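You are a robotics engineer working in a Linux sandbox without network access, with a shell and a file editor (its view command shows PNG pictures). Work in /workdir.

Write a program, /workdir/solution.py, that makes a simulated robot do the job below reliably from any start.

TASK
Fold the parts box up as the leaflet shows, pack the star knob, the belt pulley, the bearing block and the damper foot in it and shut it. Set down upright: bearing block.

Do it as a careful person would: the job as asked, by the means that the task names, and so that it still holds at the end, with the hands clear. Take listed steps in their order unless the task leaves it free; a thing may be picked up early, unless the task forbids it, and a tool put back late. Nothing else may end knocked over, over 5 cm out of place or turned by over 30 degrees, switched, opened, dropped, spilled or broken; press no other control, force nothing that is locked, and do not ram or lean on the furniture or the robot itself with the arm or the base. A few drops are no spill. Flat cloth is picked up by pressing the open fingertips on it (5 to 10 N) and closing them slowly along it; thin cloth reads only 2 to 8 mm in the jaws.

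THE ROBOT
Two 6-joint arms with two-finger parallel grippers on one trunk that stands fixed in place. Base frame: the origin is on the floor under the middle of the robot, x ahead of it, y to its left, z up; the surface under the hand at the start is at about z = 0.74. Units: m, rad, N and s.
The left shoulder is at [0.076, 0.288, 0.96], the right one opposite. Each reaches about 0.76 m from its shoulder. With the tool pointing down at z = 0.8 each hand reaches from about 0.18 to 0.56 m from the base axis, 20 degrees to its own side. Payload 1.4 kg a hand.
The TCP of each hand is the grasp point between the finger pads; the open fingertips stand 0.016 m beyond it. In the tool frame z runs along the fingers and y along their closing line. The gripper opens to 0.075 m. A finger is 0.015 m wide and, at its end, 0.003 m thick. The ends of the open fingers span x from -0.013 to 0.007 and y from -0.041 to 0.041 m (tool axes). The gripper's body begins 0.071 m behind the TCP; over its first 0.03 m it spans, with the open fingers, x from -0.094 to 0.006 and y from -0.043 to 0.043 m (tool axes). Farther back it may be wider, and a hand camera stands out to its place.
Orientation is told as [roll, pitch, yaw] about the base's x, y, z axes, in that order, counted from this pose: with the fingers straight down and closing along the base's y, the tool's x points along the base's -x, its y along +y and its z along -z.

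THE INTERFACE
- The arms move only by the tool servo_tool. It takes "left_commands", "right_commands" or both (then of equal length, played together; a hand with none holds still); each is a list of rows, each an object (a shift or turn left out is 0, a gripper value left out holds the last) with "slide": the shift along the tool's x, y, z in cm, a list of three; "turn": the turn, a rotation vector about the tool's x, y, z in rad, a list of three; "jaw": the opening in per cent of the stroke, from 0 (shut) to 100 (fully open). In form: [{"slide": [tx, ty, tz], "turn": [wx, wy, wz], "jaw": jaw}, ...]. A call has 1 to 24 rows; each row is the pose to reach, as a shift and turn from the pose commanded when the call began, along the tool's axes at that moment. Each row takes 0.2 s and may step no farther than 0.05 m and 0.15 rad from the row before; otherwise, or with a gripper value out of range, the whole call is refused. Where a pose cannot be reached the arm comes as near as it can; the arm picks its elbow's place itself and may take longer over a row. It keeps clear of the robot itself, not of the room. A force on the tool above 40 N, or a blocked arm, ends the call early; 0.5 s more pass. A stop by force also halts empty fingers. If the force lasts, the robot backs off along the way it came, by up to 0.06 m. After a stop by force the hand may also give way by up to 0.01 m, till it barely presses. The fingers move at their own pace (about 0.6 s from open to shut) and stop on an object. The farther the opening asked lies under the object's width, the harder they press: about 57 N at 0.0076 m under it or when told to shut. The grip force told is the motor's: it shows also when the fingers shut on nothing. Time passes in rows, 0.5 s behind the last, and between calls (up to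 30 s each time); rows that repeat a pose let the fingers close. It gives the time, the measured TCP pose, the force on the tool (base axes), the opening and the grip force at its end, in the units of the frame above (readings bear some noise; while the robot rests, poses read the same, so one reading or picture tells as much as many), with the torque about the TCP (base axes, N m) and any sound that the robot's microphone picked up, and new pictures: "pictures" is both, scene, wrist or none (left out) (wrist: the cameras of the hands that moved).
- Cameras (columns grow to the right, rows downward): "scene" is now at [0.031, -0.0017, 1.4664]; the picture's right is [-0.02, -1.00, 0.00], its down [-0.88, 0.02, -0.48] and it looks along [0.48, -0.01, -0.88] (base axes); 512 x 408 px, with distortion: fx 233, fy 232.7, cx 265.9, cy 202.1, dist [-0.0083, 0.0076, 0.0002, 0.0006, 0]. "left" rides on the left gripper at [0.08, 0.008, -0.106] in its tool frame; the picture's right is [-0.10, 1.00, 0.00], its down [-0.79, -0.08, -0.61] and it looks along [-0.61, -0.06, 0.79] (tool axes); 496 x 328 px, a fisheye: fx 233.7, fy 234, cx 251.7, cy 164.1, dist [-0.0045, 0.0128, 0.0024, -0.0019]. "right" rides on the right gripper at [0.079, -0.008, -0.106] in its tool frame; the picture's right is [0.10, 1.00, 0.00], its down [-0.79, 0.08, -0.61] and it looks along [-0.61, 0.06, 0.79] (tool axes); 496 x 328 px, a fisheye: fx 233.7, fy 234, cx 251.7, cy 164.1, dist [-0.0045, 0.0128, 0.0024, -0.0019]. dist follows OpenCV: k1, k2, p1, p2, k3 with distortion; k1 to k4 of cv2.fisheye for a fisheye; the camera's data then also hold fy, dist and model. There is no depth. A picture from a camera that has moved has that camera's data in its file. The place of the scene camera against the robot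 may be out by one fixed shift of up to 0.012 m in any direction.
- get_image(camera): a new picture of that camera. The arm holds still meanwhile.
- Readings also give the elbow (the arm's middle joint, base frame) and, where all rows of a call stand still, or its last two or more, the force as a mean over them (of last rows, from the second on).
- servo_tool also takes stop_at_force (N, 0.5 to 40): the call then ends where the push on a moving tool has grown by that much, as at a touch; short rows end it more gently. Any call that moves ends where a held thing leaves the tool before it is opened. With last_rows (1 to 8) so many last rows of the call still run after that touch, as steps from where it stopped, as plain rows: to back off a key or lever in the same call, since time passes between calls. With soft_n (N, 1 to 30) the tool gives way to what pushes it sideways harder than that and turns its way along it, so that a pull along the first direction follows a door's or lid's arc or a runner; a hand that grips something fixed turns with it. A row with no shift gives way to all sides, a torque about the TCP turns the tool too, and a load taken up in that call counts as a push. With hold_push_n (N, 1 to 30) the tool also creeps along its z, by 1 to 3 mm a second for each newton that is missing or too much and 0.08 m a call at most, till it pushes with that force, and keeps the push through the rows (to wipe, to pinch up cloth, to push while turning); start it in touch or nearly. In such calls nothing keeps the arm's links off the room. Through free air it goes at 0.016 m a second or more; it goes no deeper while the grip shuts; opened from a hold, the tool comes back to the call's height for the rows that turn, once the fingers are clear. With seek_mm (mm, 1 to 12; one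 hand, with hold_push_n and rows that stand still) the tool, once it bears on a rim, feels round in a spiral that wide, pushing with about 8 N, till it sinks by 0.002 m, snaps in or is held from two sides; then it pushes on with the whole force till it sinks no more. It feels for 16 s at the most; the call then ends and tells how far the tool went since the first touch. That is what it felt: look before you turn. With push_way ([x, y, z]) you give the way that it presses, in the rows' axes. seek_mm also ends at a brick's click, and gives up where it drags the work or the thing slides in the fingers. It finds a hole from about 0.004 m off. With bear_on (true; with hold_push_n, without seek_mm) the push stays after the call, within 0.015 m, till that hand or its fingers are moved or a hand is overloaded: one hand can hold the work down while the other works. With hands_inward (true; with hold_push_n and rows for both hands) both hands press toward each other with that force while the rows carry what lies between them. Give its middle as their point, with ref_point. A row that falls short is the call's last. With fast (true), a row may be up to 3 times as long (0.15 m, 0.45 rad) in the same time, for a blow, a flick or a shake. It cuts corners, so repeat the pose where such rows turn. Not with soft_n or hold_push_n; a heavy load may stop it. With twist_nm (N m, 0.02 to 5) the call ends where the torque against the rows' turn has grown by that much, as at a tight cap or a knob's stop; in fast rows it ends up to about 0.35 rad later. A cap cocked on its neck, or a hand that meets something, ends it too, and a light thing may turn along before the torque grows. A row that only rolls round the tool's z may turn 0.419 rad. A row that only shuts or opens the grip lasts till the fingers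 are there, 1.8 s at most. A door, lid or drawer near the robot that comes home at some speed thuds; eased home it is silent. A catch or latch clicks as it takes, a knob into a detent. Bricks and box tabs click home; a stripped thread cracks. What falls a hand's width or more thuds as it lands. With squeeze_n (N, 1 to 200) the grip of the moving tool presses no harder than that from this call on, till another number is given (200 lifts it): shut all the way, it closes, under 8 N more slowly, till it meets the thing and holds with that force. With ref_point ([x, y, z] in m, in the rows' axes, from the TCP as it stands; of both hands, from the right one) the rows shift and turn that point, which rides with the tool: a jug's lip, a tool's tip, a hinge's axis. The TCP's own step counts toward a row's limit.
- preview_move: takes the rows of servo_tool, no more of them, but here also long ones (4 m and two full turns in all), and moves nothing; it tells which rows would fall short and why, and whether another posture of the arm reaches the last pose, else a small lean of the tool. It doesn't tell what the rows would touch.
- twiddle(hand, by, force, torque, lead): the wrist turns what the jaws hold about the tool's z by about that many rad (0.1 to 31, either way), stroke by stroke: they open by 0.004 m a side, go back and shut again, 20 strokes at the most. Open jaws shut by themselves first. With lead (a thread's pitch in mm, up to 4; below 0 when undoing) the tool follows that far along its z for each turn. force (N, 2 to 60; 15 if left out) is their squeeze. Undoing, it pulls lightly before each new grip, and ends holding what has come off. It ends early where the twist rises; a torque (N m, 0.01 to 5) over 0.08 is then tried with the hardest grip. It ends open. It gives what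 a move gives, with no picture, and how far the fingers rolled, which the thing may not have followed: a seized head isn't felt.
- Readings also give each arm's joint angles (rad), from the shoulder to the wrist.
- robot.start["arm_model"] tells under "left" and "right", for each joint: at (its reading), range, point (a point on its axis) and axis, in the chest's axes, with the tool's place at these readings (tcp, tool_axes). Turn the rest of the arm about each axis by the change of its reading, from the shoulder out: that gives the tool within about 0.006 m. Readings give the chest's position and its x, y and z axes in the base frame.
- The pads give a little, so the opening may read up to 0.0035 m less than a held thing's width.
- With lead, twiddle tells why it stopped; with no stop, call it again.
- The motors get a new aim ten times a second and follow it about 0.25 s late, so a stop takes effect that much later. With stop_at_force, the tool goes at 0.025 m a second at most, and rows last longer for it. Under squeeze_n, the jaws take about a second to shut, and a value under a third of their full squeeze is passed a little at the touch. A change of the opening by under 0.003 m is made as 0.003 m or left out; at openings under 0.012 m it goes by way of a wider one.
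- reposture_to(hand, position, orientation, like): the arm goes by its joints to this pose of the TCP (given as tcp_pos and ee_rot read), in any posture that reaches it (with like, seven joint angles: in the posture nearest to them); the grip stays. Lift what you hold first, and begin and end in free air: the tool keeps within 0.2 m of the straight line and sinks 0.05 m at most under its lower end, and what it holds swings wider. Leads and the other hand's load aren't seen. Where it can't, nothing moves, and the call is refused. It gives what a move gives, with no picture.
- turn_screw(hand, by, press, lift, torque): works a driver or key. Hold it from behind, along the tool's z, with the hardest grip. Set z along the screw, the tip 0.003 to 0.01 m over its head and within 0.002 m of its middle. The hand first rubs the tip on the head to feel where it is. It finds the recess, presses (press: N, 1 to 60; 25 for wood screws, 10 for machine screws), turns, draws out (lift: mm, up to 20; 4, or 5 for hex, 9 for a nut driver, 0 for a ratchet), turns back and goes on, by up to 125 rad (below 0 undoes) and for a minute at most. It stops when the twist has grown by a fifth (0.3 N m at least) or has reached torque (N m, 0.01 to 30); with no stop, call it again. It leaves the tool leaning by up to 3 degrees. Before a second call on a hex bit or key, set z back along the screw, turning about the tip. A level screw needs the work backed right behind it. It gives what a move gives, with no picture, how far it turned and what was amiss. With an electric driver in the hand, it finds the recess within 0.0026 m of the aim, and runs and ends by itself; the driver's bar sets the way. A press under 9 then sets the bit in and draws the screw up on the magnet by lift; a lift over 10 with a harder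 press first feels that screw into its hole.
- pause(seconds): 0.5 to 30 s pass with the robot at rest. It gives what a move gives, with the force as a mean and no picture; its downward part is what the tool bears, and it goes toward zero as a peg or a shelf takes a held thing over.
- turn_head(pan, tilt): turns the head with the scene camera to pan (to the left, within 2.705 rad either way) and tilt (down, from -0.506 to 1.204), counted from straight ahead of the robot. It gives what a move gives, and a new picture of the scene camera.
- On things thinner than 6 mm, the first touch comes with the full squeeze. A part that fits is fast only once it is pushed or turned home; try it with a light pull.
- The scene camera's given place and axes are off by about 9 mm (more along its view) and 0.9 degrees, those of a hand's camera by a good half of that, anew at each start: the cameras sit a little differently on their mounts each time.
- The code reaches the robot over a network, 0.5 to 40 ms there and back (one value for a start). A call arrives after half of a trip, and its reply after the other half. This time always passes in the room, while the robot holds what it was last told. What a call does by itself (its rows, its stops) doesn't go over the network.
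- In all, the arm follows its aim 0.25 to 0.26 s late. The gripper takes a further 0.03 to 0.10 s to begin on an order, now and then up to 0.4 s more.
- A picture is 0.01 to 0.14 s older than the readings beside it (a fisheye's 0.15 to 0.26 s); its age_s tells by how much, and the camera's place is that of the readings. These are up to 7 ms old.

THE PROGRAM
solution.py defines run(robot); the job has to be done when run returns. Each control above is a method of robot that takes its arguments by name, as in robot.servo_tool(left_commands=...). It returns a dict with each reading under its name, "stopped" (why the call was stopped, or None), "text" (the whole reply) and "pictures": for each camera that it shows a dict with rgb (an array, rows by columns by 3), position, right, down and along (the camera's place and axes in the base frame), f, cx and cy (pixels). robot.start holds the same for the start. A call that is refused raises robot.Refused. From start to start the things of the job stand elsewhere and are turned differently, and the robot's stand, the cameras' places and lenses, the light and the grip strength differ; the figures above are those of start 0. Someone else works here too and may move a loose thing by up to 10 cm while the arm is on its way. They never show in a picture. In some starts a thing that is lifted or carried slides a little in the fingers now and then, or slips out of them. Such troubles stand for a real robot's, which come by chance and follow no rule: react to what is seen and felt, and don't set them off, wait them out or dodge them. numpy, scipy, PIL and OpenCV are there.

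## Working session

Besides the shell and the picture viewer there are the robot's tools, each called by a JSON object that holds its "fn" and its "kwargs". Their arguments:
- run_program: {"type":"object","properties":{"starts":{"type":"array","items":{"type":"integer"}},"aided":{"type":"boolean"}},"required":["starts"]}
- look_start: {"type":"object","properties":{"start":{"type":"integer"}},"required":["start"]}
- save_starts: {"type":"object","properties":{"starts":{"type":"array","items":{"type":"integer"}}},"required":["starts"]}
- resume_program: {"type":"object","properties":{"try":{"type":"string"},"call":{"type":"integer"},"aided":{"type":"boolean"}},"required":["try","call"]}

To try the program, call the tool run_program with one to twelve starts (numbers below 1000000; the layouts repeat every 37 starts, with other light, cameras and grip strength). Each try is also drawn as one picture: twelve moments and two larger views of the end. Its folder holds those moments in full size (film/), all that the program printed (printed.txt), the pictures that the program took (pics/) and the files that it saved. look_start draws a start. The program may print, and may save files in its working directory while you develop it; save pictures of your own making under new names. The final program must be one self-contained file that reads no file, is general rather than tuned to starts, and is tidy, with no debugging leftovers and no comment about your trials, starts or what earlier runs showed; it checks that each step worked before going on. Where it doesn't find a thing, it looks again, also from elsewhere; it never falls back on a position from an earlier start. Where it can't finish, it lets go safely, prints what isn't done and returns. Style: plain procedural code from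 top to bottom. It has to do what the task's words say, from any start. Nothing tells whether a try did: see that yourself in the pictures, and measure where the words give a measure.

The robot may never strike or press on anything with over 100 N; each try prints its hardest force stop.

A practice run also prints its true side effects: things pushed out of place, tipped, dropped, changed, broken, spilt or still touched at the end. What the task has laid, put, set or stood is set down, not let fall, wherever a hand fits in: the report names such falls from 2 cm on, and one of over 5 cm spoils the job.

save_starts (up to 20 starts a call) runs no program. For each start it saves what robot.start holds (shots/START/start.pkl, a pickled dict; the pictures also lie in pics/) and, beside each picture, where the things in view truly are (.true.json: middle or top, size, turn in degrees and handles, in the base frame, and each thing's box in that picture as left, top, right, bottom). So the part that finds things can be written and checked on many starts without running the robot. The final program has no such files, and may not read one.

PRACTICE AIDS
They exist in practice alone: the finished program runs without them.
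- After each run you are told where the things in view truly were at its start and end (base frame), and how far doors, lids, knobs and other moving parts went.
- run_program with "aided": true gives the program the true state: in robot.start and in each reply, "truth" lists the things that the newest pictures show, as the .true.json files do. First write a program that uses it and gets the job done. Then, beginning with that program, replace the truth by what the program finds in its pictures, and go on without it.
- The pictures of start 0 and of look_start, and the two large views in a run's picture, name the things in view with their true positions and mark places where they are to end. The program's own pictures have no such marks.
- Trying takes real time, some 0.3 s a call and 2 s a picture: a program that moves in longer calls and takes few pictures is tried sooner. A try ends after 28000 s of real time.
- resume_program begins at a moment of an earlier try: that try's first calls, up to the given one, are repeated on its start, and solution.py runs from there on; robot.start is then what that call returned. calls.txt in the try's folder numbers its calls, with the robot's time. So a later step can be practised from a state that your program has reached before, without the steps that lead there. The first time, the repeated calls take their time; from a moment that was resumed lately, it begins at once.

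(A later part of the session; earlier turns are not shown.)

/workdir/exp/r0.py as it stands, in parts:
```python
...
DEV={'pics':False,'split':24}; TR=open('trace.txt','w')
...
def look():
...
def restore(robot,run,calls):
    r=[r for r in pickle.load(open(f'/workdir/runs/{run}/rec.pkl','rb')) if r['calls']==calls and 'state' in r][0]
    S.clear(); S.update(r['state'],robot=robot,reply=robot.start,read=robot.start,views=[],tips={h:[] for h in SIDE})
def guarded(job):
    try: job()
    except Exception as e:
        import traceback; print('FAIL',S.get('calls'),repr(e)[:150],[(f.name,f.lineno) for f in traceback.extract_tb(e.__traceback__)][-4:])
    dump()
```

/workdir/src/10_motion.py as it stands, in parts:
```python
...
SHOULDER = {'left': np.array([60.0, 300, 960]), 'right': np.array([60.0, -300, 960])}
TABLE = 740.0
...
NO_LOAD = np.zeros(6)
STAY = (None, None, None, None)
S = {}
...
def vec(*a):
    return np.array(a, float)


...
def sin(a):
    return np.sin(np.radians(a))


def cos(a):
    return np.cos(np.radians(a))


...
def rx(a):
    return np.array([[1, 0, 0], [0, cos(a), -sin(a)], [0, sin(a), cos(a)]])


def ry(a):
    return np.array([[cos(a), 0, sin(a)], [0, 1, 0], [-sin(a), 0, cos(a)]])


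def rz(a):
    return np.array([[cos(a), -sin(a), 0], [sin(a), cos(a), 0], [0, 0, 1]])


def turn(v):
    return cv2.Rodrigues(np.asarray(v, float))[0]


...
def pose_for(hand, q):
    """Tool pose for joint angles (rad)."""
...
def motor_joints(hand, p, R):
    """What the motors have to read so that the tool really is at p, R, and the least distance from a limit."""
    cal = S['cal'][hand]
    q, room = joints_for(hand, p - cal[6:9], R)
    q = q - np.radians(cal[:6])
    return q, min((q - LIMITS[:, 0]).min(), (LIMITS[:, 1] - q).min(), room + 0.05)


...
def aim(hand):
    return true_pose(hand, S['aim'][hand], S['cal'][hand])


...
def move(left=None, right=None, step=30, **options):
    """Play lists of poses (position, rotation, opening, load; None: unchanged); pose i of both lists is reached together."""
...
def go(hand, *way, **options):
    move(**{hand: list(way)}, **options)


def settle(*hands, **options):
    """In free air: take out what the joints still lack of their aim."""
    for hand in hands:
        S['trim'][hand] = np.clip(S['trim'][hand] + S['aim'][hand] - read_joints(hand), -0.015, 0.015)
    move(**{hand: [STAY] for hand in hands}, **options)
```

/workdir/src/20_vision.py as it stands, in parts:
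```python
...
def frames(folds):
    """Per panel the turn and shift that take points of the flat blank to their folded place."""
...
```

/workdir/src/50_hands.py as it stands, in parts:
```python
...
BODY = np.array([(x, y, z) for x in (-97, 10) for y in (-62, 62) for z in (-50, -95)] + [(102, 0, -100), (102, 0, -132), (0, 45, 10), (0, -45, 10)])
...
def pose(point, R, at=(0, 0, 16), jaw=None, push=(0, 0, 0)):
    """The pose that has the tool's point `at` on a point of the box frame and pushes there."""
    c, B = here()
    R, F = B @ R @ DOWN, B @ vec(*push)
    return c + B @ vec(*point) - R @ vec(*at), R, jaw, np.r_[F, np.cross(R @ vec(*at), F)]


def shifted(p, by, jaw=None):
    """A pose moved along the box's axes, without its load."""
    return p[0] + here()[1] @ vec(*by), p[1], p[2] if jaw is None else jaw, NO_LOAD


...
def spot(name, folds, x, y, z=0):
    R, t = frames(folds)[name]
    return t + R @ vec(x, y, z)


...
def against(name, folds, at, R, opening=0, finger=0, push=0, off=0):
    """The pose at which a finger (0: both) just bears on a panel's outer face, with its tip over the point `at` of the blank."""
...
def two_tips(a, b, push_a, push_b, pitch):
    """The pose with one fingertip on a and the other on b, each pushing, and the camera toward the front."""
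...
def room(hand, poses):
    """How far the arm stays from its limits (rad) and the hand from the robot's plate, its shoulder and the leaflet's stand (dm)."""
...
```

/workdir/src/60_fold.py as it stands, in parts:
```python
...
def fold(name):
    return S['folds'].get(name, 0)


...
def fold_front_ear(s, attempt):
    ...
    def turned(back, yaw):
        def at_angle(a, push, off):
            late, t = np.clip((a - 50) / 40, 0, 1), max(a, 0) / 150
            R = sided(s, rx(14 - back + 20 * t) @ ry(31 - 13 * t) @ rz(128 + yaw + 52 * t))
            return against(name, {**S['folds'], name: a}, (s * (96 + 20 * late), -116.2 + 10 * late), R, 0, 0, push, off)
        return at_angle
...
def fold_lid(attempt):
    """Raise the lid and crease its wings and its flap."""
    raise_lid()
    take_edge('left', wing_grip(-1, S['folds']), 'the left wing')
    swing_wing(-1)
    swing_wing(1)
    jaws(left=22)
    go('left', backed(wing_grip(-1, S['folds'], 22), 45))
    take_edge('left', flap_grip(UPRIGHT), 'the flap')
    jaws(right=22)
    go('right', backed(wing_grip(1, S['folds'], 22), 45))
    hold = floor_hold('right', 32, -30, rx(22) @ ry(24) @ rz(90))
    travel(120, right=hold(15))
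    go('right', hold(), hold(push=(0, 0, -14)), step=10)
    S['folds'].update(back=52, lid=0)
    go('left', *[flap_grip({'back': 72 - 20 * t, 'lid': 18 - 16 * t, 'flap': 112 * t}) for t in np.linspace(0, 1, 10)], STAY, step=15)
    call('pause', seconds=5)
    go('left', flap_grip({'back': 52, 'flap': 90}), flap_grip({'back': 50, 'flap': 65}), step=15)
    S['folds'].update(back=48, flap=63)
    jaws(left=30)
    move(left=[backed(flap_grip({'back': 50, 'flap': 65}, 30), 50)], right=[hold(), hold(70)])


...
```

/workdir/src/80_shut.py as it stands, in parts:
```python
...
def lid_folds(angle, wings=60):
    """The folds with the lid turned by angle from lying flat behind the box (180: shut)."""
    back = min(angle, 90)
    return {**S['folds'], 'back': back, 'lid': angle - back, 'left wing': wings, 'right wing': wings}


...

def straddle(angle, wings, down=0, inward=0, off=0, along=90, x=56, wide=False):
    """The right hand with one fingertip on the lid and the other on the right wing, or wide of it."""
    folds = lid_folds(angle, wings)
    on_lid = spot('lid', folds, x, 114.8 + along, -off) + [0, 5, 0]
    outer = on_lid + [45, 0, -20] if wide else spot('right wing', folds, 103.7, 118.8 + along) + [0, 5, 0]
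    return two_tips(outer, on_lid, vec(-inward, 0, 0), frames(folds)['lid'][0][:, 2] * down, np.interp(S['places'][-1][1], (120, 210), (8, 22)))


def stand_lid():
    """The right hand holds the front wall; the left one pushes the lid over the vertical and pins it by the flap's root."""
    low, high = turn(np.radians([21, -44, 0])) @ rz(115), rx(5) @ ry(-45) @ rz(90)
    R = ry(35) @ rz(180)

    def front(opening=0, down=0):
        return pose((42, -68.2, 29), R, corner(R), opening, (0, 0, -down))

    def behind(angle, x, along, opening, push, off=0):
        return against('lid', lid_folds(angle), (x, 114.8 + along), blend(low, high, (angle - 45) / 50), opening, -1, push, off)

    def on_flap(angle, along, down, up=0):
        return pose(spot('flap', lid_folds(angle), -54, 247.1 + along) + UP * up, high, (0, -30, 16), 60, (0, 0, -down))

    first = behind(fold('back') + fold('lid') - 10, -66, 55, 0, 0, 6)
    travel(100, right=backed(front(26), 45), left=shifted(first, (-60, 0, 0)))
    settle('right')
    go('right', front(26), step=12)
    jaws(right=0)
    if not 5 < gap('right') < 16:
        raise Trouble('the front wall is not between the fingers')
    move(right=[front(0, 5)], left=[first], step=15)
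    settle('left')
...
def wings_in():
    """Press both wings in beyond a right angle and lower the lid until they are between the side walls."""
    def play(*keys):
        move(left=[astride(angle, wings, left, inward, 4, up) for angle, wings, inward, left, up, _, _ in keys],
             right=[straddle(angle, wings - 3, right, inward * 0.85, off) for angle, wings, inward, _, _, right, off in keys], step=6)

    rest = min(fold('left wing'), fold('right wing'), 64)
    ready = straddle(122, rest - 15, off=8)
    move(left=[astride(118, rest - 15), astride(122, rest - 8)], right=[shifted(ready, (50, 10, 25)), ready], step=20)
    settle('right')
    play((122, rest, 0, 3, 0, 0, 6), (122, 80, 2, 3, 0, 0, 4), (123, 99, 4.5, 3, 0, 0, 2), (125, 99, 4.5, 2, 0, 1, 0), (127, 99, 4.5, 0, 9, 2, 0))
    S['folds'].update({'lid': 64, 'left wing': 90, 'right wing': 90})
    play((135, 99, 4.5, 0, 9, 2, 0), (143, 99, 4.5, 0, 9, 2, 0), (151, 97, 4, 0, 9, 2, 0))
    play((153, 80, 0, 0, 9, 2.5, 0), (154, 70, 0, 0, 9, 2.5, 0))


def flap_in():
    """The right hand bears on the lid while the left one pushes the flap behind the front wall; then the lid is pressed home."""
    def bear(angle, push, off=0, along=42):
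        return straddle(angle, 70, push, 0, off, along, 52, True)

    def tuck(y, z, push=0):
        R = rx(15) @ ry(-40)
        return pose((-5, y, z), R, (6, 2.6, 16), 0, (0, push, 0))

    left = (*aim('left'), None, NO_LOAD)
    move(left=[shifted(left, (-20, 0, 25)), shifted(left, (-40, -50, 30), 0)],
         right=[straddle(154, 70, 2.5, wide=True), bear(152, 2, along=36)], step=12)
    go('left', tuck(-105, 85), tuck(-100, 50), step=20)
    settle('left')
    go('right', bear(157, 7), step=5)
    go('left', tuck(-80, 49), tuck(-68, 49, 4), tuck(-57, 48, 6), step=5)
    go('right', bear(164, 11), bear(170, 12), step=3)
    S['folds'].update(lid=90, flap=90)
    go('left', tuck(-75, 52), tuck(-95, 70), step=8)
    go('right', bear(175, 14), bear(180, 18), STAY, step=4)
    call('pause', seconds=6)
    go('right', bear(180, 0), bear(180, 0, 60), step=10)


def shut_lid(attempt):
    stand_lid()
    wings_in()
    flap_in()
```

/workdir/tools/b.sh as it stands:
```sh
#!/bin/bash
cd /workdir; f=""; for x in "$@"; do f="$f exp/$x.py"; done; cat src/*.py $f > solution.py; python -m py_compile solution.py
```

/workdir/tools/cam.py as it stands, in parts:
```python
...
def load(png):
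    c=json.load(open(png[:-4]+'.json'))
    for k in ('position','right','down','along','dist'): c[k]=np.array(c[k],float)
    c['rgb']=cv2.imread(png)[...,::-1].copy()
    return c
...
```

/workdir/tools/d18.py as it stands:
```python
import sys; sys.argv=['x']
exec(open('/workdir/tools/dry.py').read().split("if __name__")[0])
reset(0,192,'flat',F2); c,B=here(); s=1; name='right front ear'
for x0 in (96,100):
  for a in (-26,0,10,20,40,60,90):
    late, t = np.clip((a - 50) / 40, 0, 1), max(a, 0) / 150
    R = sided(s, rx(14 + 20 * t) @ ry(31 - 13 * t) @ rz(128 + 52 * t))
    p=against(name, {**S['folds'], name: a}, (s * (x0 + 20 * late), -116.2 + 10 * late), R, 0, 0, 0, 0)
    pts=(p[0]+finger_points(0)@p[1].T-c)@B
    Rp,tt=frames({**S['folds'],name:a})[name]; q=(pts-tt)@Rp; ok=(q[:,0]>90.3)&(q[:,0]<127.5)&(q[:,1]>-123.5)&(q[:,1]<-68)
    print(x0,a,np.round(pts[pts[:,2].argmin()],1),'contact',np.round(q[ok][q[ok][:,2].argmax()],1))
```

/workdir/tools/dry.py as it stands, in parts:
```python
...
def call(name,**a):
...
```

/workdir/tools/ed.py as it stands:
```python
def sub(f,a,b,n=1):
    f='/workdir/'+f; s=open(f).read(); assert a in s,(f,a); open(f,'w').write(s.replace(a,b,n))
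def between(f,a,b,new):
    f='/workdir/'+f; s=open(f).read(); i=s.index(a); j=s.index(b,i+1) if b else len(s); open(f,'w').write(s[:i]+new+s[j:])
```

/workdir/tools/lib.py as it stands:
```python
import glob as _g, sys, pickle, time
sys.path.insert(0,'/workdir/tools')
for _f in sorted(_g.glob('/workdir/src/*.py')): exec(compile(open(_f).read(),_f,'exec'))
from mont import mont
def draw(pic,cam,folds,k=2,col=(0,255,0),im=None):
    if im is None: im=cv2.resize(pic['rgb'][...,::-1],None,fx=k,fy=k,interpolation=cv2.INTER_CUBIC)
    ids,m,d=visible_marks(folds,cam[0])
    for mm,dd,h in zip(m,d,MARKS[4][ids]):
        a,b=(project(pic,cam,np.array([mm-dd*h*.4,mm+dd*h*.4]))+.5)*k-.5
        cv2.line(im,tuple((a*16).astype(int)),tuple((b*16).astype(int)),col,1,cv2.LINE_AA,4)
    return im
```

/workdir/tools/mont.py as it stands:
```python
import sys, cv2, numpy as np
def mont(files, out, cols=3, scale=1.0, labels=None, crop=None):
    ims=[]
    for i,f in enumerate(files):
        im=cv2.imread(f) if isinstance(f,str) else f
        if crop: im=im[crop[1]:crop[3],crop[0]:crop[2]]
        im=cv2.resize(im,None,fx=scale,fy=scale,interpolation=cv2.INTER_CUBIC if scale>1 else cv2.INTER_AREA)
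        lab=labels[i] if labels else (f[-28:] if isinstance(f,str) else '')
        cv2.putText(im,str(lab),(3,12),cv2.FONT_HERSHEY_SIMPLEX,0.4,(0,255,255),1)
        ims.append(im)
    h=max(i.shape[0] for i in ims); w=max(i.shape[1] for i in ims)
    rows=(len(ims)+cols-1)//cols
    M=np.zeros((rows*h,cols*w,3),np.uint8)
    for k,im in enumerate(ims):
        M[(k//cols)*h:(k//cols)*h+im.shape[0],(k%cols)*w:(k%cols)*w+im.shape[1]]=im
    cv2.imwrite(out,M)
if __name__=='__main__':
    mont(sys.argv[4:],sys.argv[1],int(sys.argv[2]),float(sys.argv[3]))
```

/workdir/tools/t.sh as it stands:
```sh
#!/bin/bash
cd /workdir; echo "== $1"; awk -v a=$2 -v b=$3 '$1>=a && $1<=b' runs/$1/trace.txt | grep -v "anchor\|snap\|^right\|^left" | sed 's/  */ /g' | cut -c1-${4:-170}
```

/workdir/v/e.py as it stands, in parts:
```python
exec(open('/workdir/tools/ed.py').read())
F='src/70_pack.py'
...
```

```bash
cd /workdir; python - <<'E'
exec(open('/workdir/tools/ed.py').read())
between('src/80_shut.py',"def straddle(","def stand_lid(",'''def straddle(angle, wings, down=0, inward=0, off=0, along=90, x=56, wide=False, ahead=0):
    """The right hand with one fingertip on the lid and the other on the right wing, or wide of it."""
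    folds = lid_folds(angle, wings)
    on_lid = spot('lid', folds, x, 114.8 + along, -off) + [0, 5, 0]
    outer = on_lid + [45, 0, -20] if wide else spot('right wing', folds, 103.7, 118.8 + along) + [0, 5, 0]
    push = vec(0, -ahead, -down) if wide else frames(folds)['lid'][0][:, 2] * down
    return two_tips(outer, on_lid, vec(-inward, 0, 0), push, np.interp(S['places'][-1][1], (120, 210), (8, 22)))


''')
between('src/80_shut.py',"    play((153, 80, 0","def shut_lid(",'''    play((153, 80, 0, 0, 9, 2.5, 0), (154, 70, 0, 0, 9, 2.5, 0))


def flap_in():
    """The right hand bears on the lid while the left one pushes the flap behind the front wall; then the lid is pressed home."""
    def bear(angle, down, ahead=0, off=0, along=55):
        return straddle(angle, 70, down, 0, off, along, 52, True, ahead)

    def tuck(y, z, push=0):
        return pose((-5, y, z), rx(15) @ ry(-40), (6, 2.6, 16), 0, (0, push, 0))

    left = (*aim('left'), None, NO_LOAD)
    move(left=[shifted(left, (-20, 0, 25)), shifted(left, (-40, -50, 30), 0)], right=[bear(155, 3, along=90), bear(159, 4, along=90)], step=12)
    go('left', tuck(-105, 85), tuck(-100, 50), step=20)
    settle('left')
    go('right', bear(158, 0, off=4, along=90), bear(158, 0, off=5), bear(158, 0), bear(158, 5), step=12)
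    move(left=[tuck(-80, 49), tuck(-68, 49, 3), tuck(-57, 48, 5)], right=[bear(158, 5), bear(158, 6, 1.5), bear(158, 7, 2.5)], step=5)
    move(left=[tuck(-57, 48, 5), tuck(-61, 48, 4)], right=[bear(164, 11, 2), bear(171, 12, 1.5)], step=3)
    S['folds'].update(lid=90, flap=90)
    move(left=[tuck(-75, 52), tuck(-95, 70)], right=[bear(172, 10)], step=8)
    go('right', bear(176, 13), bear(180, 17), STAY, step=4)
    call('pause', seconds=6)
    go('right', bear(180, 0), bear(180, 0, off=60), step=10)


''')
sub('src/60_fold.py',"rz(128 + yaw + 52 * t))","rz(yaw + np.interp(a, (25, 115), (85, 180))))")
sub('src/60_fold.py',"(s * (96 + 20 * late), -116.2 + 10 * late)","(s * (99 + 17 * late), -116.2 + 10 * late)")
E
sed -i 's/rz(128 + 52 \* t)/rz(np.interp(a, (25, 115), (85, 180)))/; s/(96,100)/(99,)/; s/(-26,0,10,20,40,60,90)/(-26,0,20,40,60,75,90,105,120,150)/; s/20 \* late/17 * late/' tools/d18.py; python tools/d18.py; python tools/dry.py re le shut -p
cat > exp/s2.py <<'E'
def run(robot):
    restore(robot,'082_start22',354); DEV['split']=8
    guarded(lambda:(shut_lid(0),look()))
E
tools/b.sh r0 s2
```

```text
99 -26 [ 116.  -114.2    9.6] contact [  99.  -120.4    0. ]
99 0 [  93.3 -122.    11.1] contact [  99.  -122.2    0. ]
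99 20 [  78.2 -120.9   12. ] contact [125.9 -96.2  -0. ]
99 40 [  70.3 -118.3   12. ] contact [ 126.7 -107.7    0.5]
99 60 [  60.  -105.4   16.9] contact [ 126.5 -106.9    0.6]
99 75 [ 52.9 -93.5  23.8] contact [ 125.9 -112.7    1.1]
99 90 [ 54.5 -77.6  29.9] contact [ 126.  -113.1    0.2]
99 105 [ 55.6 -65.8  30.1] contact [ 115. -101.   -0.]
99 120 [ 57.8 -56.6  30.3] contact [ 115.9 -103.    -0. ]
99 150 [ 67.9 -40.7  29.8] contact [ 126.4 -102.     0. ]
re 28s r:right front ear@81 -150:7 -100:7 -45:7 0:7 60:7 108:7 105:7 | rplate@81 60:4 108:2 105:2 | rreach@81 108:9
le 28s l:left front ear@81 -150:7 -100:7 -45:7 0:7 60:7 108:7 105:7 | r:right side@104 39:8 108:8 105:8 | lplate@81 60:4 108:2 105:2 | rreach@0 108:-1 | lq6@83 108:3 105:5 | rreach@104 105:1
shut 57s r:lid@68 all -150:-16 108:-16 | l:flap@88 all -150:-16 108:-16 | r:flap@68 all -150:-13 108:-14 | leasel@42 all -150:-9 108:-9 | l:left wing@49 all -150:-8 108:-8 | arms@0 -150:7 -100:7 -45:7 0:8 39:8 60:7 | rtray@91 0:5 39:5 108:4 105:4 | rtray@93 60:5 | rreach@66 108:-4 | rreach@67 105:-1
```

{"fn": "resume_program", "kwargs": {"try": "082_start22", "call": 354, "aided": true}}

```text
start 22: the program ran to its end; ended at 851 s after 3 calls; force stops 2, the hardest at 42 N; side effects: none; picture: runs/086_start22/film.png
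truly, at the start (base frame, m): parts box middle [0.263, 0.244, 0.741], turned -93.0 degrees; star knob middle [0.23, 0.017, 0.756], turned -92.0 degrees; parts box inside top [0.265, 0.244, 0.743], turned -93.0 degrees; belt pulley middle [0.228, -0.055, 0.755], turned -92.0 degrees; bearing block middle [0.328, 0.014, 0.758], turned -2.0 degrees; damper foot middle [0.326, -0.058, 0.756], turned -92.0 degrees; order tray middle [0.279, -0.021, 0.747], turned -92.0 degrees; parts box back wall middle [0.356, 0.238, 0.741], turned to -0.0 degrees (shut 90.0, open 0.0); parts box left side middle [0.27, 0.352, 0.741], turned to 0.0 degrees (shut 90.0, open 0.0); parts box left back ear middle [0.362, 0.346, 0.741], turned to 0.0 degrees (shut 90.0, open 0.0); parts box front wall middle [0.17, 0.249, 0.741], turned to -0.0 degrees (shut 90.0, open 0.0); parts box right side middle [0.257, 0.136, 0.741], turned to 0.0 degrees (shut 90.0, open 0.0); parts box right back ear middle [0.349, 0.13, 0.741], turned to 0.0 degrees (shut 90.0, open 0.0); parts box left front ear middle [0.174, 0.357, 0.741], turned to -0.0 degrees (shut 90.0, open 0.0); parts box lid middle [0.444, 0.233, 0.741], turned to -0.0 degrees (shut 90.0, open 0.0); parts box left lid wing middle [0.453, 0.331, 0.741], turned to 0.0 degrees (shut 90.0, open 0.0)
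truly, at the end (base frame, m): parts box middle [0.389, 0.165, 0.741], turned -90.0 degrees; star knob middle [0.365, 0.125, 0.755], turned -49.0 degrees; parts box inside top [0.39, 0.165, 0.743], turned -90.0 degrees; belt pulley middle [0.364, 0.207, 0.754], turned -139.0 degrees; bearing block middle [0.414, 0.126, 0.757], turned 87.0 degrees; damper foot middle [0.411, 0.206, 0.755], turned -6.0 degrees; parts box left lid wing middle [0.524, 0.256, 0.832], turned to 60.3 degrees (shut 90.0, open 0.0); parts box wall top middle [0.32, 0.165, 0.785], turned to 79.7 degrees (shut 90.0, open 0.0); parts box right side middle [0.389, 0.078, 0.763], turned to 90.1 degrees (shut 90.0, open 0.0); parts box inner wall middle [0.324, 0.165, 0.765], turned to 99.2 degrees (shut 90.0, open 0.0); parts box front wall middle [0.317, 0.165, 0.763], turned to 89.4 degrees (shut 90.0, open 0.0); parts box left back ear middle [0.458, 0.227, 0.763], turned to 87.4 degrees (shut 90.0, open 0.0); parts box lid middle [0.534, 0.166, 0.821], turned to 15.0 degrees (shut 90.0, open 0.0); order tray middle [0.279, -0.02, 0.747], turned -92.0 degrees; parts box right back ear middle [0.459, 0.103, 0.763], turned to 85.5 degrees (shut 90.0, open 0.0); parts box back wall middle [0.477, 0.165, 0.755], turned to 38.1 degrees (shut 90.0, open 0.0)
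truly, parts that move: parts box back wall turns from 90 (shut) to 0 (open) degrees: -0 at the start, -1.2 to 77.1 on the way, 38.1 at the end; parts box left side turns from 90 (shut) to 0 (open) degrees: 0 at the start, 0 to 144.5 on the way, 90.1 at the end; parts box left back ear turns from 90 (shut) to 0 (open) degrees: 0 at the start, -23.6 to 148.7 on the way, 87.4 at the end; parts box front wall turns from 90 (shut) to 0 (open) degrees: -0 at the start, -8.5 to 93 on the way, 89.4 at the end; parts box right side turns from 90 (shut) to 0 (open) degrees: 0 at the start, 0 to 146.6 on the way, 90.1 at the end; parts box right back ear turns from 90 (shut) to 0 (open) degrees: 0 at the start, -27.9 to 144.3 on the way, 85.5 at the end; parts box left front ear turns from 90 (shut) to 0 (open) degrees: -0 at the start, -23.6 to 140.8 on the way, 89.6 at the end; parts box lid turns from 90 (shut) to 0 (open) degrees: -0 at the start, -0 to 33.1 on the way, 15 at the end
FAIL 357 Halted('stopped in row 4 (left hand): the force on the tool passed its limit at 40 N (the readings are from after the stop); the commanded pose is now [('shut_lid', 1727), ('stand_lid', 1672), ('travel', 835), ('move', 35)]
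```

```bash
cd /workdir; tools/t.sh 086_start22 354 420 | grep -v "travel\|stand_lid"
```

```text
== 086_start22
```

```bash
cd /workdir; cat runs/086_start22/trace.txt | cut -c1-250; python - <<'E'
exec(open('/workdir/tools/lib.py').read())
r=[r for r in pickle.load(open('/workdir/runs/082_start22/rec.pkl','rb')) if r['calls']==354 and 'state' in r][0]
print(r['state']['folds'], r['state']['places'][-1], r['state']['taken'], r['state']['edge'])
E
```

```text
355 travel<stand_lid:15 L[-87,49,121] e-1,1,-0 F1,-3,0 g0 R[65,-42,120] e-1,0,1 F-4,4,1 g26     
356 travel<stand_lid:15 L[-122,148,93] e1,-1,4 F0,1,1 g0 R[63,-65,91] e-1,1,0 F-2,3,-0 g26     
357 travel<stand_lid:15 L[-126,179,9] e1,-4,30 F-1,2,-1 g0 R[63,-68,69] e-1,-1,4 F0,0,-1 g26    STOP stopped in row 4 (left hand): the force on the tool passed its limit a 
{'right side': 90.1, 'left side': 90.1, 'right front ear': 89.6, 'left front ear': 89.6, 'right back ear': 85.5, 'left back ear': 87.4, 'front': 89.4, 'rim': 79.7, 'inner': 99.2, 'back': 38.1, 'lid': 0, 'left wing': 60.3, 'right wing': 62.9, 'flap': 63} [385.2 169.1 -89.6] 63.0 185.51612713237472
```

```bash
cd /workdir; ls runs/086_start22/film runs/086_start22/pics | head -30; tail -5 runs/086_start22/calls.txt | cut -c1-400
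```

```text
runs/086_start22/film:
00_0s.png
01_31s.png
02_72s.png
03_103s.png
04_153s.png
05_197s.png
06_276s.png
07_345s.png
08_484s.png
09_600s.png
10_785s.png
11_851s.png

runs/086_start22/pics:
405_left.json
405_left.png
405_right.json
405_right.png
353 842.0 s servo_tool
354 843.0 s servo_tool
355 847.2 s servo_tool
356 849.4 s servo_tool
357 850.8 s servo_tool
```

View /workdir/runs/086_start22/film.png

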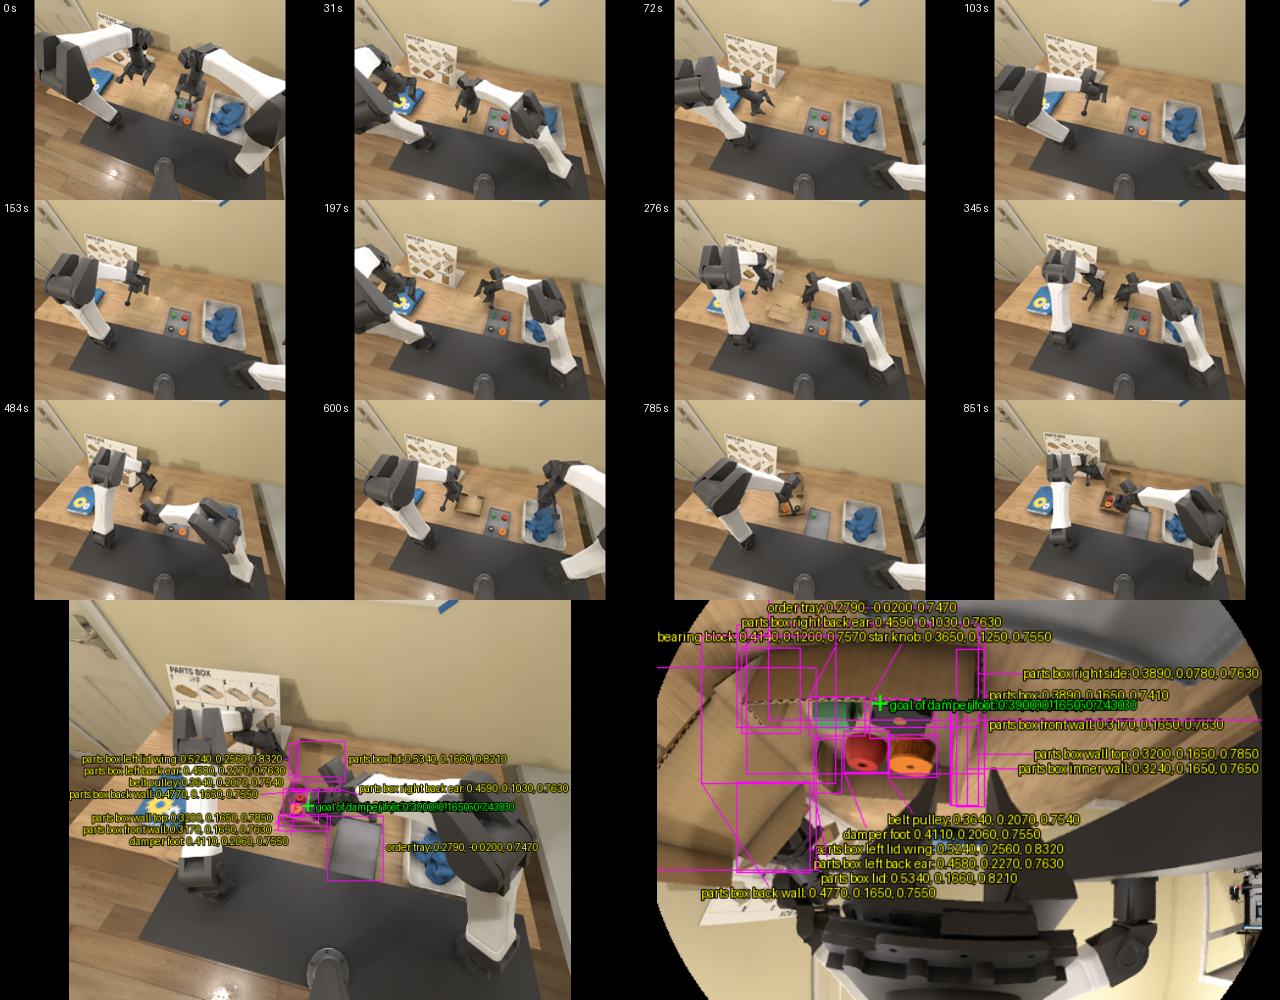

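```bash
cd /workdir; python - <<'E'
exec(open('/workdir/tools/ed.py').read())
sub('src/80_shut.py',"first = behind(fold('back') + fold('lid') - 10, -66, 55, 0, 0, 6)","first = behind(max(fold('back') + fold('lid') / 2 - 5, 39), -66, 55, 0, 0, 6)")
sub('src/60_fold.py',"S['folds'].update(back=48, flap=63)","S['folds'].update(back=40, lid=14, flap=63)")
E
tools/b.sh r0 s2
```

```text
(no output)
```

{"fn": "resume_program", "kwargs": {"try": "082_start22", "call": 354, "aided": true}}

```text
start 22: the program ran to its end; ended at 916 s after 39 calls; force stops 0; side effects: none; picture: runs/087_start22/film.png
truly, at the start (base frame, m): parts box middle [0.263, 0.244, 0.741], turned -93.0 degrees; star knob middle [0.23, 0.017, 0.756], turned -92.0 degrees; parts box inside top [0.265, 0.244, 0.743], turned -93.0 degrees; belt pulley middle [0.228, -0.055, 0.755], turned -92.0 degrees; bearing block middle [0.328, 0.014, 0.758], turned -2.0 degrees; damper foot middle [0.326, -0.058, 0.756], turned -92.0 degrees; order tray middle [0.279, -0.021, 0.747], turned -92.0 degrees; parts box back wall middle [0.356, 0.238, 0.741], turned to -0.0 degrees (shut 90.0, open 0.0); parts box left side middle [0.27, 0.352, 0.741], turned to 0.0 degrees (shut 90.0, open 0.0); parts box left back ear middle [0.362, 0.346, 0.741], turned to 0.0 degrees (shut 90.0, open 0.0); parts box front wall middle [0.17, 0.249, 0.741], turned to -0.0 degrees (shut 90.0, open 0.0); parts box right side middle [0.257, 0.136, 0.741], turned to 0.0 degrees (shut 90.0, open 0.0); parts box right back ear middle [0.349, 0.13, 0.741], turned to 0.0 degrees (shut 90.0, open 0.0); parts box left front ear middle [0.174, 0.357, 0.741], turned to -0.0 degrees (shut 90.0, open 0.0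); parts box lid middle [0.444, 0.233, 0.741], turned to -0.0 degrees (shut 90.0, open 0.0); parts box left lid wing middle [0.453, 0.331, 0.741], turned to 0.0 degrees (shut 90.0, open 0.0)
truly, at the end (base frame, m): parts box middle [0.386, 0.164, 0.741], turned -95.0 degrees; parts box right lid wing middle [0.38, 0.081, 0.773], turned to 87.5 degrees (shut 90.0, open 0.0); parts box left lid wing middle [0.394, 0.246, 0.773], turned to 88.2 degrees (shut 90.0, open 0.0); parts box lid middle [0.391, 0.164, 0.789], turned to 85.6 degrees (shut 90.0, open 0.0); parts box right side middle [0.379, 0.078, 0.763], turned to 90.0 degrees (shut 90.0, open 0.0); parts box wall top middle [0.318, 0.17, 0.785], turned to 78.0 degrees (shut 90.0, open 0.0); parts box left side middle [0.393, 0.25, 0.763], turned to 91.5 degrees (shut 90.0, open 0.0); parts box lid flap middle [0.31, 0.17, 0.785], turned to 34.8 degrees (shut 90.0, open 0.0); parts box front wall middle [0.315, 0.17, 0.763], turned to 89.5 degrees (shut 90.0, open 0.0); order tray middle [0.279, -0.02, 0.747], turned -92.0 degrees; shirt basket middle [0.33, -0.29, 0.77], turned -90.0 degrees; blue t-shirt middle [0.338, -0.299, 0.777], its own corners (two of the hem, then the upper outer ends) [[0.314, -0.328, 0.745], [0.325, -0.269, 0.745], [0.308, -0.21, 0.745], [0.384, -0.345, 0.745]], the middle of its top edge [0.352, -0.272, 0.804], 19% lying open; folded blue t-shirt middle [0.305, 0.645, 0.771], turned -89.0 degrees; folded blue t-shirt middle [0.315, 0.649, 0.75], turned -91.0 degrees; box leaflet middle [0.668, 0.558, 0.873], turned -85.0 degrees
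truly, parts that move: parts box back wall turns from 90 (shut) to 0 (open) degrees: -0 at the start, -0 to 90.6 on the way, 90.4 at the end; parts box left side turns from 90 (shut) to 0 (open) degrees: 0 at the start, 0 to 91.9 on the way, 91.5 at the end; parts box left back ear turns from 90 (shut) to 0 (open) degrees: 0 at the start, 0 to 89.9 on the way, 89.8 at the end; parts box front wall turns from 90 (shut) to 0 (open) degrees: -0 at the start, -0 to 90.7 on the way, 89.5 at the end; parts box right side turns from 90 (shut) to 0 (open) degrees: 0 at the start, 0 to 90.1 on the way, 90 at the end; parts box right back ear turns from 90 (shut) to 0 (open) degrees: 0 at the start, 0 to 90.1 on the way, 89.8 at the end; parts box left front ear turns from 90 (shut) to 0 (open) degrees: -0 at the start, -0 to -0 on the way, -0 at the end; parts box lid turns from 90 (shut) to 0 (open) degrees: -0 at the start, -0 to 86.7 on the way, 85.6 at the end
393:RBE90 LID86 FL35 LW88 RW88 d[-3 -1 -5];
```

```bash
cd /workdir; tools/t.sh 087_start22 354 420
```

```text
== 087_start22
355 travel<stand_lid:15 L[-87,48,121] e0,1,-1 F1,-2,1 g0 R[65,-42,120] e0,0,1 F-3,4,-0 g26 
356 travel<stand_lid:15 L[-122,144,93] e1,-1,3 F2,-6,4 g0 R[63,-65,91] e-1,1,0 F-3,3,-0 g26 
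357 travel<stand_lid:15 L[-126,175,30] e1,-1,4 F-1,1,3 g0 R[63,-68,69] e0,-1,0 F3,-2,1 g26 
358 settle<stand_lid:16 R[63,-68,69] e0,0,-2 F-1,1,0 g26 
359 stand_lid:17 R[37,-68,32] e-1,1,1 F3,-2,0 g26 
360 jaws<stand_lid:18 R[37,-68,32] e-2,3,2 F0,-1,3 g9 IW101 box d0,3,0 
361 stand_lid:21 L[-66,175,30] e-1,0,-1 F-1,3,-2 g0 R[37,-68,32] e-2,1,1 F1,0,11 g9 box d0,3,-1 
362 settle<stand_lid:22 L[-66,175,30] e0,1,0 F-1,2,-2 g0 box d0,3,-1 
363 stand_lid:25 L[-64,134,101] e0,-3,-1 F0,-1,-1 g0 RBE87 BW59 LID19 LW63 box d0,3,-1 
364 stand_lid:25 L[-74,62,135] e1,-2,-1 F0,4,0 g50 LBE89 LID25 box d1,4,-1 
365 stand_lid:25 L[-75,35,138] e-1,-1,-1 F-2,4,-0 g60 box d1,3,-1 
366 stand_lid:26 L[-75,9,144] e-2,0,-1 F0,2,2 g60 RBE89 LID30 FL65 box d0,3,-1 
367 jaws<stand_lid:27 R[37,-68,32] e-3,2,3 F0,1,-0 g26 WT78 box d0,4,-1 
368 stand_lid:28 R[164,-78,77] e0,2,1 F-1,0,-2 g0 box d0,4,-1 
369 wings_in:8 L[-75,9,144] e-1,-1,-1 F-2,2,1 g60 R[146,-22,110] e0,2,-0 F2,-3,-1 g23 FL68 box d0,4,-1 
370 wings_in:8 L[-74,9,143] e-1,-1,-1 F0,2,2 g60 R[129,30,142] e0,2,-0 F1,0,-0 g46 LID32 box d1,4,-1 
371 wings_in:8 L[-73,1,138] e-2,-2,-2 F-1,1,2 g60 R[77,26,121] e1,1,-1 F-2,3,0 g49 BW89 LID34 box d1,4,-1 
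372 settle<wings_in:9 R[77,26,121] e0,0,-1 F0,1,0 g49 box d1,4,-1 
373 wings_in:10 L[-65,-8,135] e1,-2,-1 F-1,-2,0 g59 R[68,13,112] e-2,-2,2 F0,3,2 g35 BW90 FL59 LW88 RW115 box d3,-7,1 
374 wings_in:12 L[-65,-34,101] e4,-2,11 F-9,0,8 g60 R[69,-7,84] e-7,8,10 F3,3,7 g34 LS92 LID43 FL73 RW127 box d6,-10,2 
375 wings_in:12 L[-65,-36,96] e5,-7,6 F-3,0,2 g59 R[69,-9,80] e-6,5,7 F4,-1,2 g34 LID49 FL68 LW90 box d7,-9,1 
376 wings_in:13 L[-70,-38,91] e1,-1,1 F-1,2,-0 g65 R[74,-10,77] e0,-1,-0 F3,-2,2 g42 LID59 FL59 RW88 box d4,-11,-1 
377 flap_in:9 L[-110,-88,121] e0,-2,-0 F2,-2,1 g0 R[75,-7,68] e0,3,-1 F0,1,2 g50 LID64 box d4,-11,-1 
378 flap_in:10 L[-31,-103,97] e0,1,0 F1,-2,0 g0 box d4,-11,-1 
379 flap_in:10 L[0,-104,53] e-1,-1,-1 F1,-1,3 g0 box d4,-11,-1 
380 settle<flap_in:11 L[0,-104,53] e0,1,-0 F-1,-1,-1 g0 box d4,-11,-1 
381 flap_in:12 R[74,26,57] e1,-3,-4 F2,-3,3 g50 LID66 box d4,-11,-1 
382 flap_in:13 L[0,-72,52] e-1,-2,-1 F-1,-4,-0 g0 R[74,26,57] e0,-1,-4 F2,0,4 g50 FL81 box d3,-5,-4 
383 flap_in:13 L[0,-61,51] e0,-8,-0 F-6,-13,14 g0 R[74,26,57] e0,0,-4 F2,3,8 g50 FL86 box d3,-3,-5 
384 flap_in:14 L[0,-65,51] e0,-5,0 F-4,-3,4 g0 R[75,23,45] e1,6,2 F9,2,22 g50 BW84 LID74 FL76 box d3,-3,-5 
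385 flap_in:16 L[0,-99,73] e0,1,1 F0,2,-0 g0 R[75,22,44] e0,0,-4 F0,0,6 g50 BW91 LID83 FL49 box d2,-2,-5 
386 flap_in:17 R[75,22,36] e1,-2,-4 F6,-1,21 g50 LID86 FL29 LW88 box d2,-3,-6 
387 flap_in:18 FL21 box d2,-3,-5 
388 flap_in:19 R[75,22,86] e-3,0,1 F-2,3,-2 g50 FL35 box d1,-3,-5 
389 flap_in:19 R[74,22,96] e-2,0,1 F0,0,-2 g50 box d1,-3,-5 
390 travel<look:1 L[-26,-68,101] e0,1,0 F0,-2,-1 g74 R[70,3,115] e-1,1,1 F0,-1,0 g74 box d1,-3,-5 
391 travel<look:1 L[-60,-29,138] e0,0,2 F0,-2,-0 g74 R[65,-21,140] e-1,0,1 F3,-4,-1 g74 box d1,-3,-5 
392 travel<look:1 L[-65,-24,143] e-1,1,1 F0,-2,-1 g74 R[65,-25,143] e-2,0,0 F0,0,-1 g74 box d1,-3,-5 
```

```bash
cd /workdir; python - <<'E'
exec(open('/workdir/tools/ed.py').read())
f='src/80_shut.py'
sub(f,"""    push = vec(0, -ahead, -down) if wide else frames(folds)['lid'][0][:, 2] * down
    return two_tips(outer, on_lid, vec(-inward, 0, 0), push,""","""    return two_tips(outer, on_lid, vec(-inward, 0, 0), vec(0, -ahead, -down),""")
sub(f,"straddle(angle, wings - 3, right, inward * 0.85, off)","straddle(angle, wings - 8, right, inward * 0.9, off)")
between(f,"    play((122, rest, 0, 3","def flap_in(",'''    play((122, rest, 0, 3, 0, 0, 6), (122, 83, 2, 3, 0, 0, 4), (123, 105, 4.5, 3, 0, 0, 2), (125, 105, 4.5, 3, 0, 1, 0), (127, 105, 4.5, 1.5, 9, 2.5, 0))
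    S['folds'].update({'lid': 64, 'left wing': 90, 'right wing': 90})
    play((135, 105, 4.5, 1.5, 9, 2.5, 0), (143, 105, 4.5, 1, 9, 2.5, 0), (151, 102, 4, 1, 9, 2.5, 0))
    play((153, 82, 0, 0, 9, 3, 0), (154, 72, 0, 0, 9, 3, 0))


''')
between(f,"    go('left', tuck(-105, 85)","    go('right', bear(176, 13)",'''    go('left', tuck(-110, 85), tuck(-105, 56), step=20)
    settle('left')
    go('right', bear(158, 0, off=4, along=90), bear(158, 0, off=5), bear(158, 0), bear(158, 5), step=12)
    move(left=[tuck(-80, 56), tuck(-67, 56, 3), tuck(-55, 56, 5)], right=[bear(158, 5), bear(158, 6, 1.5), bear(158, 7, 2.5)], step=5)
    move(left=[tuck(-56, 55, 5), tuck(-60, 54, 5)], right=[bear(164, 11, 2), bear(170, 12, 2)], step=3)
    S['folds'].update(lid=90, flap=90)
    move(left=[tuck(-75, 56), tuck(-95, 70)], right=[bear(172, 11)], step=8)
''')
E
tools/b.sh r0 s2
```

```text
(no output)
```

{"fn": "resume_program", "kwargs": {"try": "082_start22", "call": 354, "aided": true}}

```text
start 22: the program ran to its end; ended at 850 s after 3 calls; force stops 1, the hardest at 40 N; side effects: none; picture: runs/088_start22/film.png
truly, at the start (base frame, m): parts box middle [0.263, 0.244, 0.741], turned -93.0 degrees; star knob middle [0.23, 0.017, 0.756], turned -92.0 degrees; parts box inside top [0.265, 0.244, 0.743], turned -93.0 degrees; belt pulley middle [0.228, -0.055, 0.755], turned -92.0 degrees; bearing block middle [0.328, 0.014, 0.758], turned -2.0 degrees; damper foot middle [0.326, -0.058, 0.756], turned -92.0 degrees; order tray middle [0.279, -0.021, 0.747], turned -92.0 degrees; parts box back wall middle [0.356, 0.238, 0.741], turned to -0.0 degrees (shut 90.0, open 0.0); parts box left side middle [0.27, 0.352, 0.741], turned to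 0.0 degrees (shut 90.0, open 0.0); parts box left back ear middle [0.362, 0.346, 0.741], turned to 0.0 degrees (shut 90.0, open 0.0); parts box front wall middle [0.17, 0.249, 0.741], turned to -0.0 degrees (shut 90.0, open 0.0); parts box right side middle [0.257, 0.136, 0.741], turned to 0.0 degrees (shut 90.0, open 0.0); parts box right back ear middle [0.349, 0.13, 0.741], turned to 0.0 degrees (shut 90.0, open 0.0); parts box left front ear middle [0.174, 0.357, 0.741], turned to -0.0 degrees (shut 90.0, open 0.0); parts box lid middle [0.444, 0.233, 0.741], turned to -0.0 degrees (shut 90.0, open 0.0); parts box left lid wing middle [0.453, 0.331, 0.741], turned to 0.0 degrees (shut 90.0, open 0.0)
truly, at the end (base frame, m): parts box middle [0.389, 0.165, 0.741], turned -90.0 degrees; star knob middle [0.365, 0.125, 0.755], turned -49.0 degrees; parts box inside top [0.39, 0.165, 0.743], turned -90.0 degrees; belt pulley middle [0.364, 0.207, 0.754], turned -139.0 degrees; bearing block middle [0.414, 0.126, 0.757], turned 87.0 degrees; damper foot middle [0.411, 0.206, 0.755], turned -6.0 degrees; parts box left lid wing middle [0.524, 0.256, 0.832], turned to 60.3 degrees (shut 90.0, open 0.0); parts box wall top middle [0.32, 0.165, 0.785], turned to 79.7 degrees (shut 90.0, open 0.0); parts box right side middle [0.389, 0.078, 0.763], turned to 90.1 degrees (shut 90.0, open 0.0); parts box inner wall middle [0.324, 0.165, 0.765], turned to 99.2 degrees (shut 90.0, open 0.0); parts box front wall middle [0.317, 0.165, 0.763], turned to 89.4 degrees (shut 90.0, open 0.0); parts box left back ear middle [0.458, 0.227, 0.763], turned to 87.4 degrees (shut 90.0, open 0.0); parts box lid middle [0.534, 0.166, 0.821], turned to 15.0 degrees (shut 90.0, open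 0.0); order tray middle [0.279, -0.02, 0.747], turned -92.0 degrees; parts box right back ear middle [0.459, 0.103, 0.763], turned to 85.5 degrees (shut 90.0, open 0.0); parts box lid flap middle [0.568, 0.166, 0.89], turned to 58.7 degrees (shut 90.0, open 0.0)
truly, parts that move: parts box back wall turns from 90 (shut) to 0 (open) degrees: -0 at the start, -0 to 38.1 on the way, 38.1 at the end; parts box left side turns from 90 (shut) to 0 (open) degrees: 0 at the start, 0 to 90.1 on the way, 90.1 at the end; parts box left back ear turns from 90 (shut) to 0 (open) degrees: 0 at the start, 0 to 87.4 on the way, 87.4 at the end; parts box front wall turns from 90 (shut) to 0 (open) degrees: -0 at the start, -0 to 89.4 on the way, 89.4 at the end; parts box right side turns from 90 (shut) to 0 (open) degrees: 0 at the start, 0 to 90.1 on the way, 90.1 at the end; parts box right back ear turns from 90 (shut) to 0 (open) degrees: 0 at the start, 0 to 85.5 on the way, 85.5 at the end; parts box left front ear turns from 90 (shut) to 0 (open) degrees: -0 at the start, -0 to -0 on the way, -0 at the end; parts box lid turns from 90 (shut) to 0 (open) degrees: -0 at the start, -0 to 15 on the way, 15 at the end
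FAIL 357 Halted('stopped in row 3 (left hand): the force on the tool passed its limit at 40 N (the readings are from after the stop); the commanded pose is now [('shut_lid', 1726), ('stand_lid', 1671), ('travel', 835), ('move', 35)]
```

```bash
cd /workdir; tools/t.sh 088_start22 371 420
```

```text
== 088_start22
```

```bash
cd /workdir; cat runs/088_start22/trace.txt | cut -c1-150; cat > tools/d19.py <<'E'
exec(open('/workdir/tools/lib.py').read())
r=[r for r in pickle.load(open('/workdir/runs/082_start22/rec.pkl','rb')) if r['calls']==354 and 'state' in r][0]
S.clear(); S.update(r['state']); print(np.round(S['cal']['left'],1))
low=turn(np.radians([21, -44, 0])) @ rz(115)
for a in (39,55,70):
  p=against('lid', lid_folds(a), (-66, 114.8 + 55), low, 0, -1, 0, 6)
  for sh in ((-60,0,70),(-60,0,0),(0,0,0)):
    pp=shifted(p,sh); q,m=motor_joints('left',*pp[:2]); P,R=pose_for('left',q)
    w=P-R@vec(44,0,166.3)-SHOULDER['left']; ph=q[1:4].sum()
    print(a,sh,np.round(pp[0]),np.round(np.degrees(q)),round(m,2),round(516.2-np.hypot(np.hypot(*w[:2])-20-74*np.sin(ph),w[2]-74*np.cos(ph))),round(room('left',[pp]),2), np.round((pp[0]+BODY@pp[1].T)[:,2].min()-TABLE))
E
python tools/d19.py
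```

```text
355 travel<stand_lid:15 L[-87,48,121] e-1,1,-1 F1,-4,1 g0 R[65,-42,120] e0,0,1 F-3,3,-0 g26     
356 travel<stand_lid:15 L[-122,144,93] e0,-1,1 F1,-2,3 g0 R[63,-65,91] e-1,0,0 F-3,3,-0 g26     
357 travel<stand_lid:15 L[-126,175,30] e2,-12,38 F-2,4,-0 g0 R[63,-68,69] e0,0,8 F0,1,-1 g26    STOP stopped in row 3 (left hand): the force on the to
[ 0.6 -0.3  0.5 -0.6  1.7 -5.5 -1.  -1.5  0.4  2.7  2.7 -8.5 -0.8 -0.4 -0.1]
39 (-60, 0, 70) [554. 307. 850.] [-17.  58.  61.  50.  40.  19.] 0.31 43 -0.15 70.0
39 (-60, 0, 0) [554. 307. 780.] [-17.  65.  64.  40.  40.  19.] 0.34 49 -0.38 0.0
39 (0, 0, 0) [555. 247. 780.] [-10.  60.  74.  28.  42.  29.] 0.47 70 -0.38 0.0
55 (-60, 0, 70) [539. 307. 880.] [-17.  52.  65.  53.  40.  19.] 0.36 51 0.02 100.0
55 (-60, 0, 0) [539. 307. 810.] [-17.  58.  70.  41.  40.  19.] 0.42 62 -0.22 30.0
55 (0, 0, 0) [539. 247. 810.] [-10.  54.  80.  29.  42.  29.] 0.55 84 -0.28 30.0
70 (-60, 0, 70) [515. 307. 903.] [-18.  45.  73.  53.  40.  17.] 0.45 66 0.2 123.0
70 (-60, 0, 0) [515. 307. 833.] [-18.  51.  79.  41.  40.  17.] 0.53 81 0.02 53.0
70 (0, 0, 0) [515. 247. 833.] [-11.  46.  88.  29.  42.  28.] 0.67 104 -0.06 53.0
```

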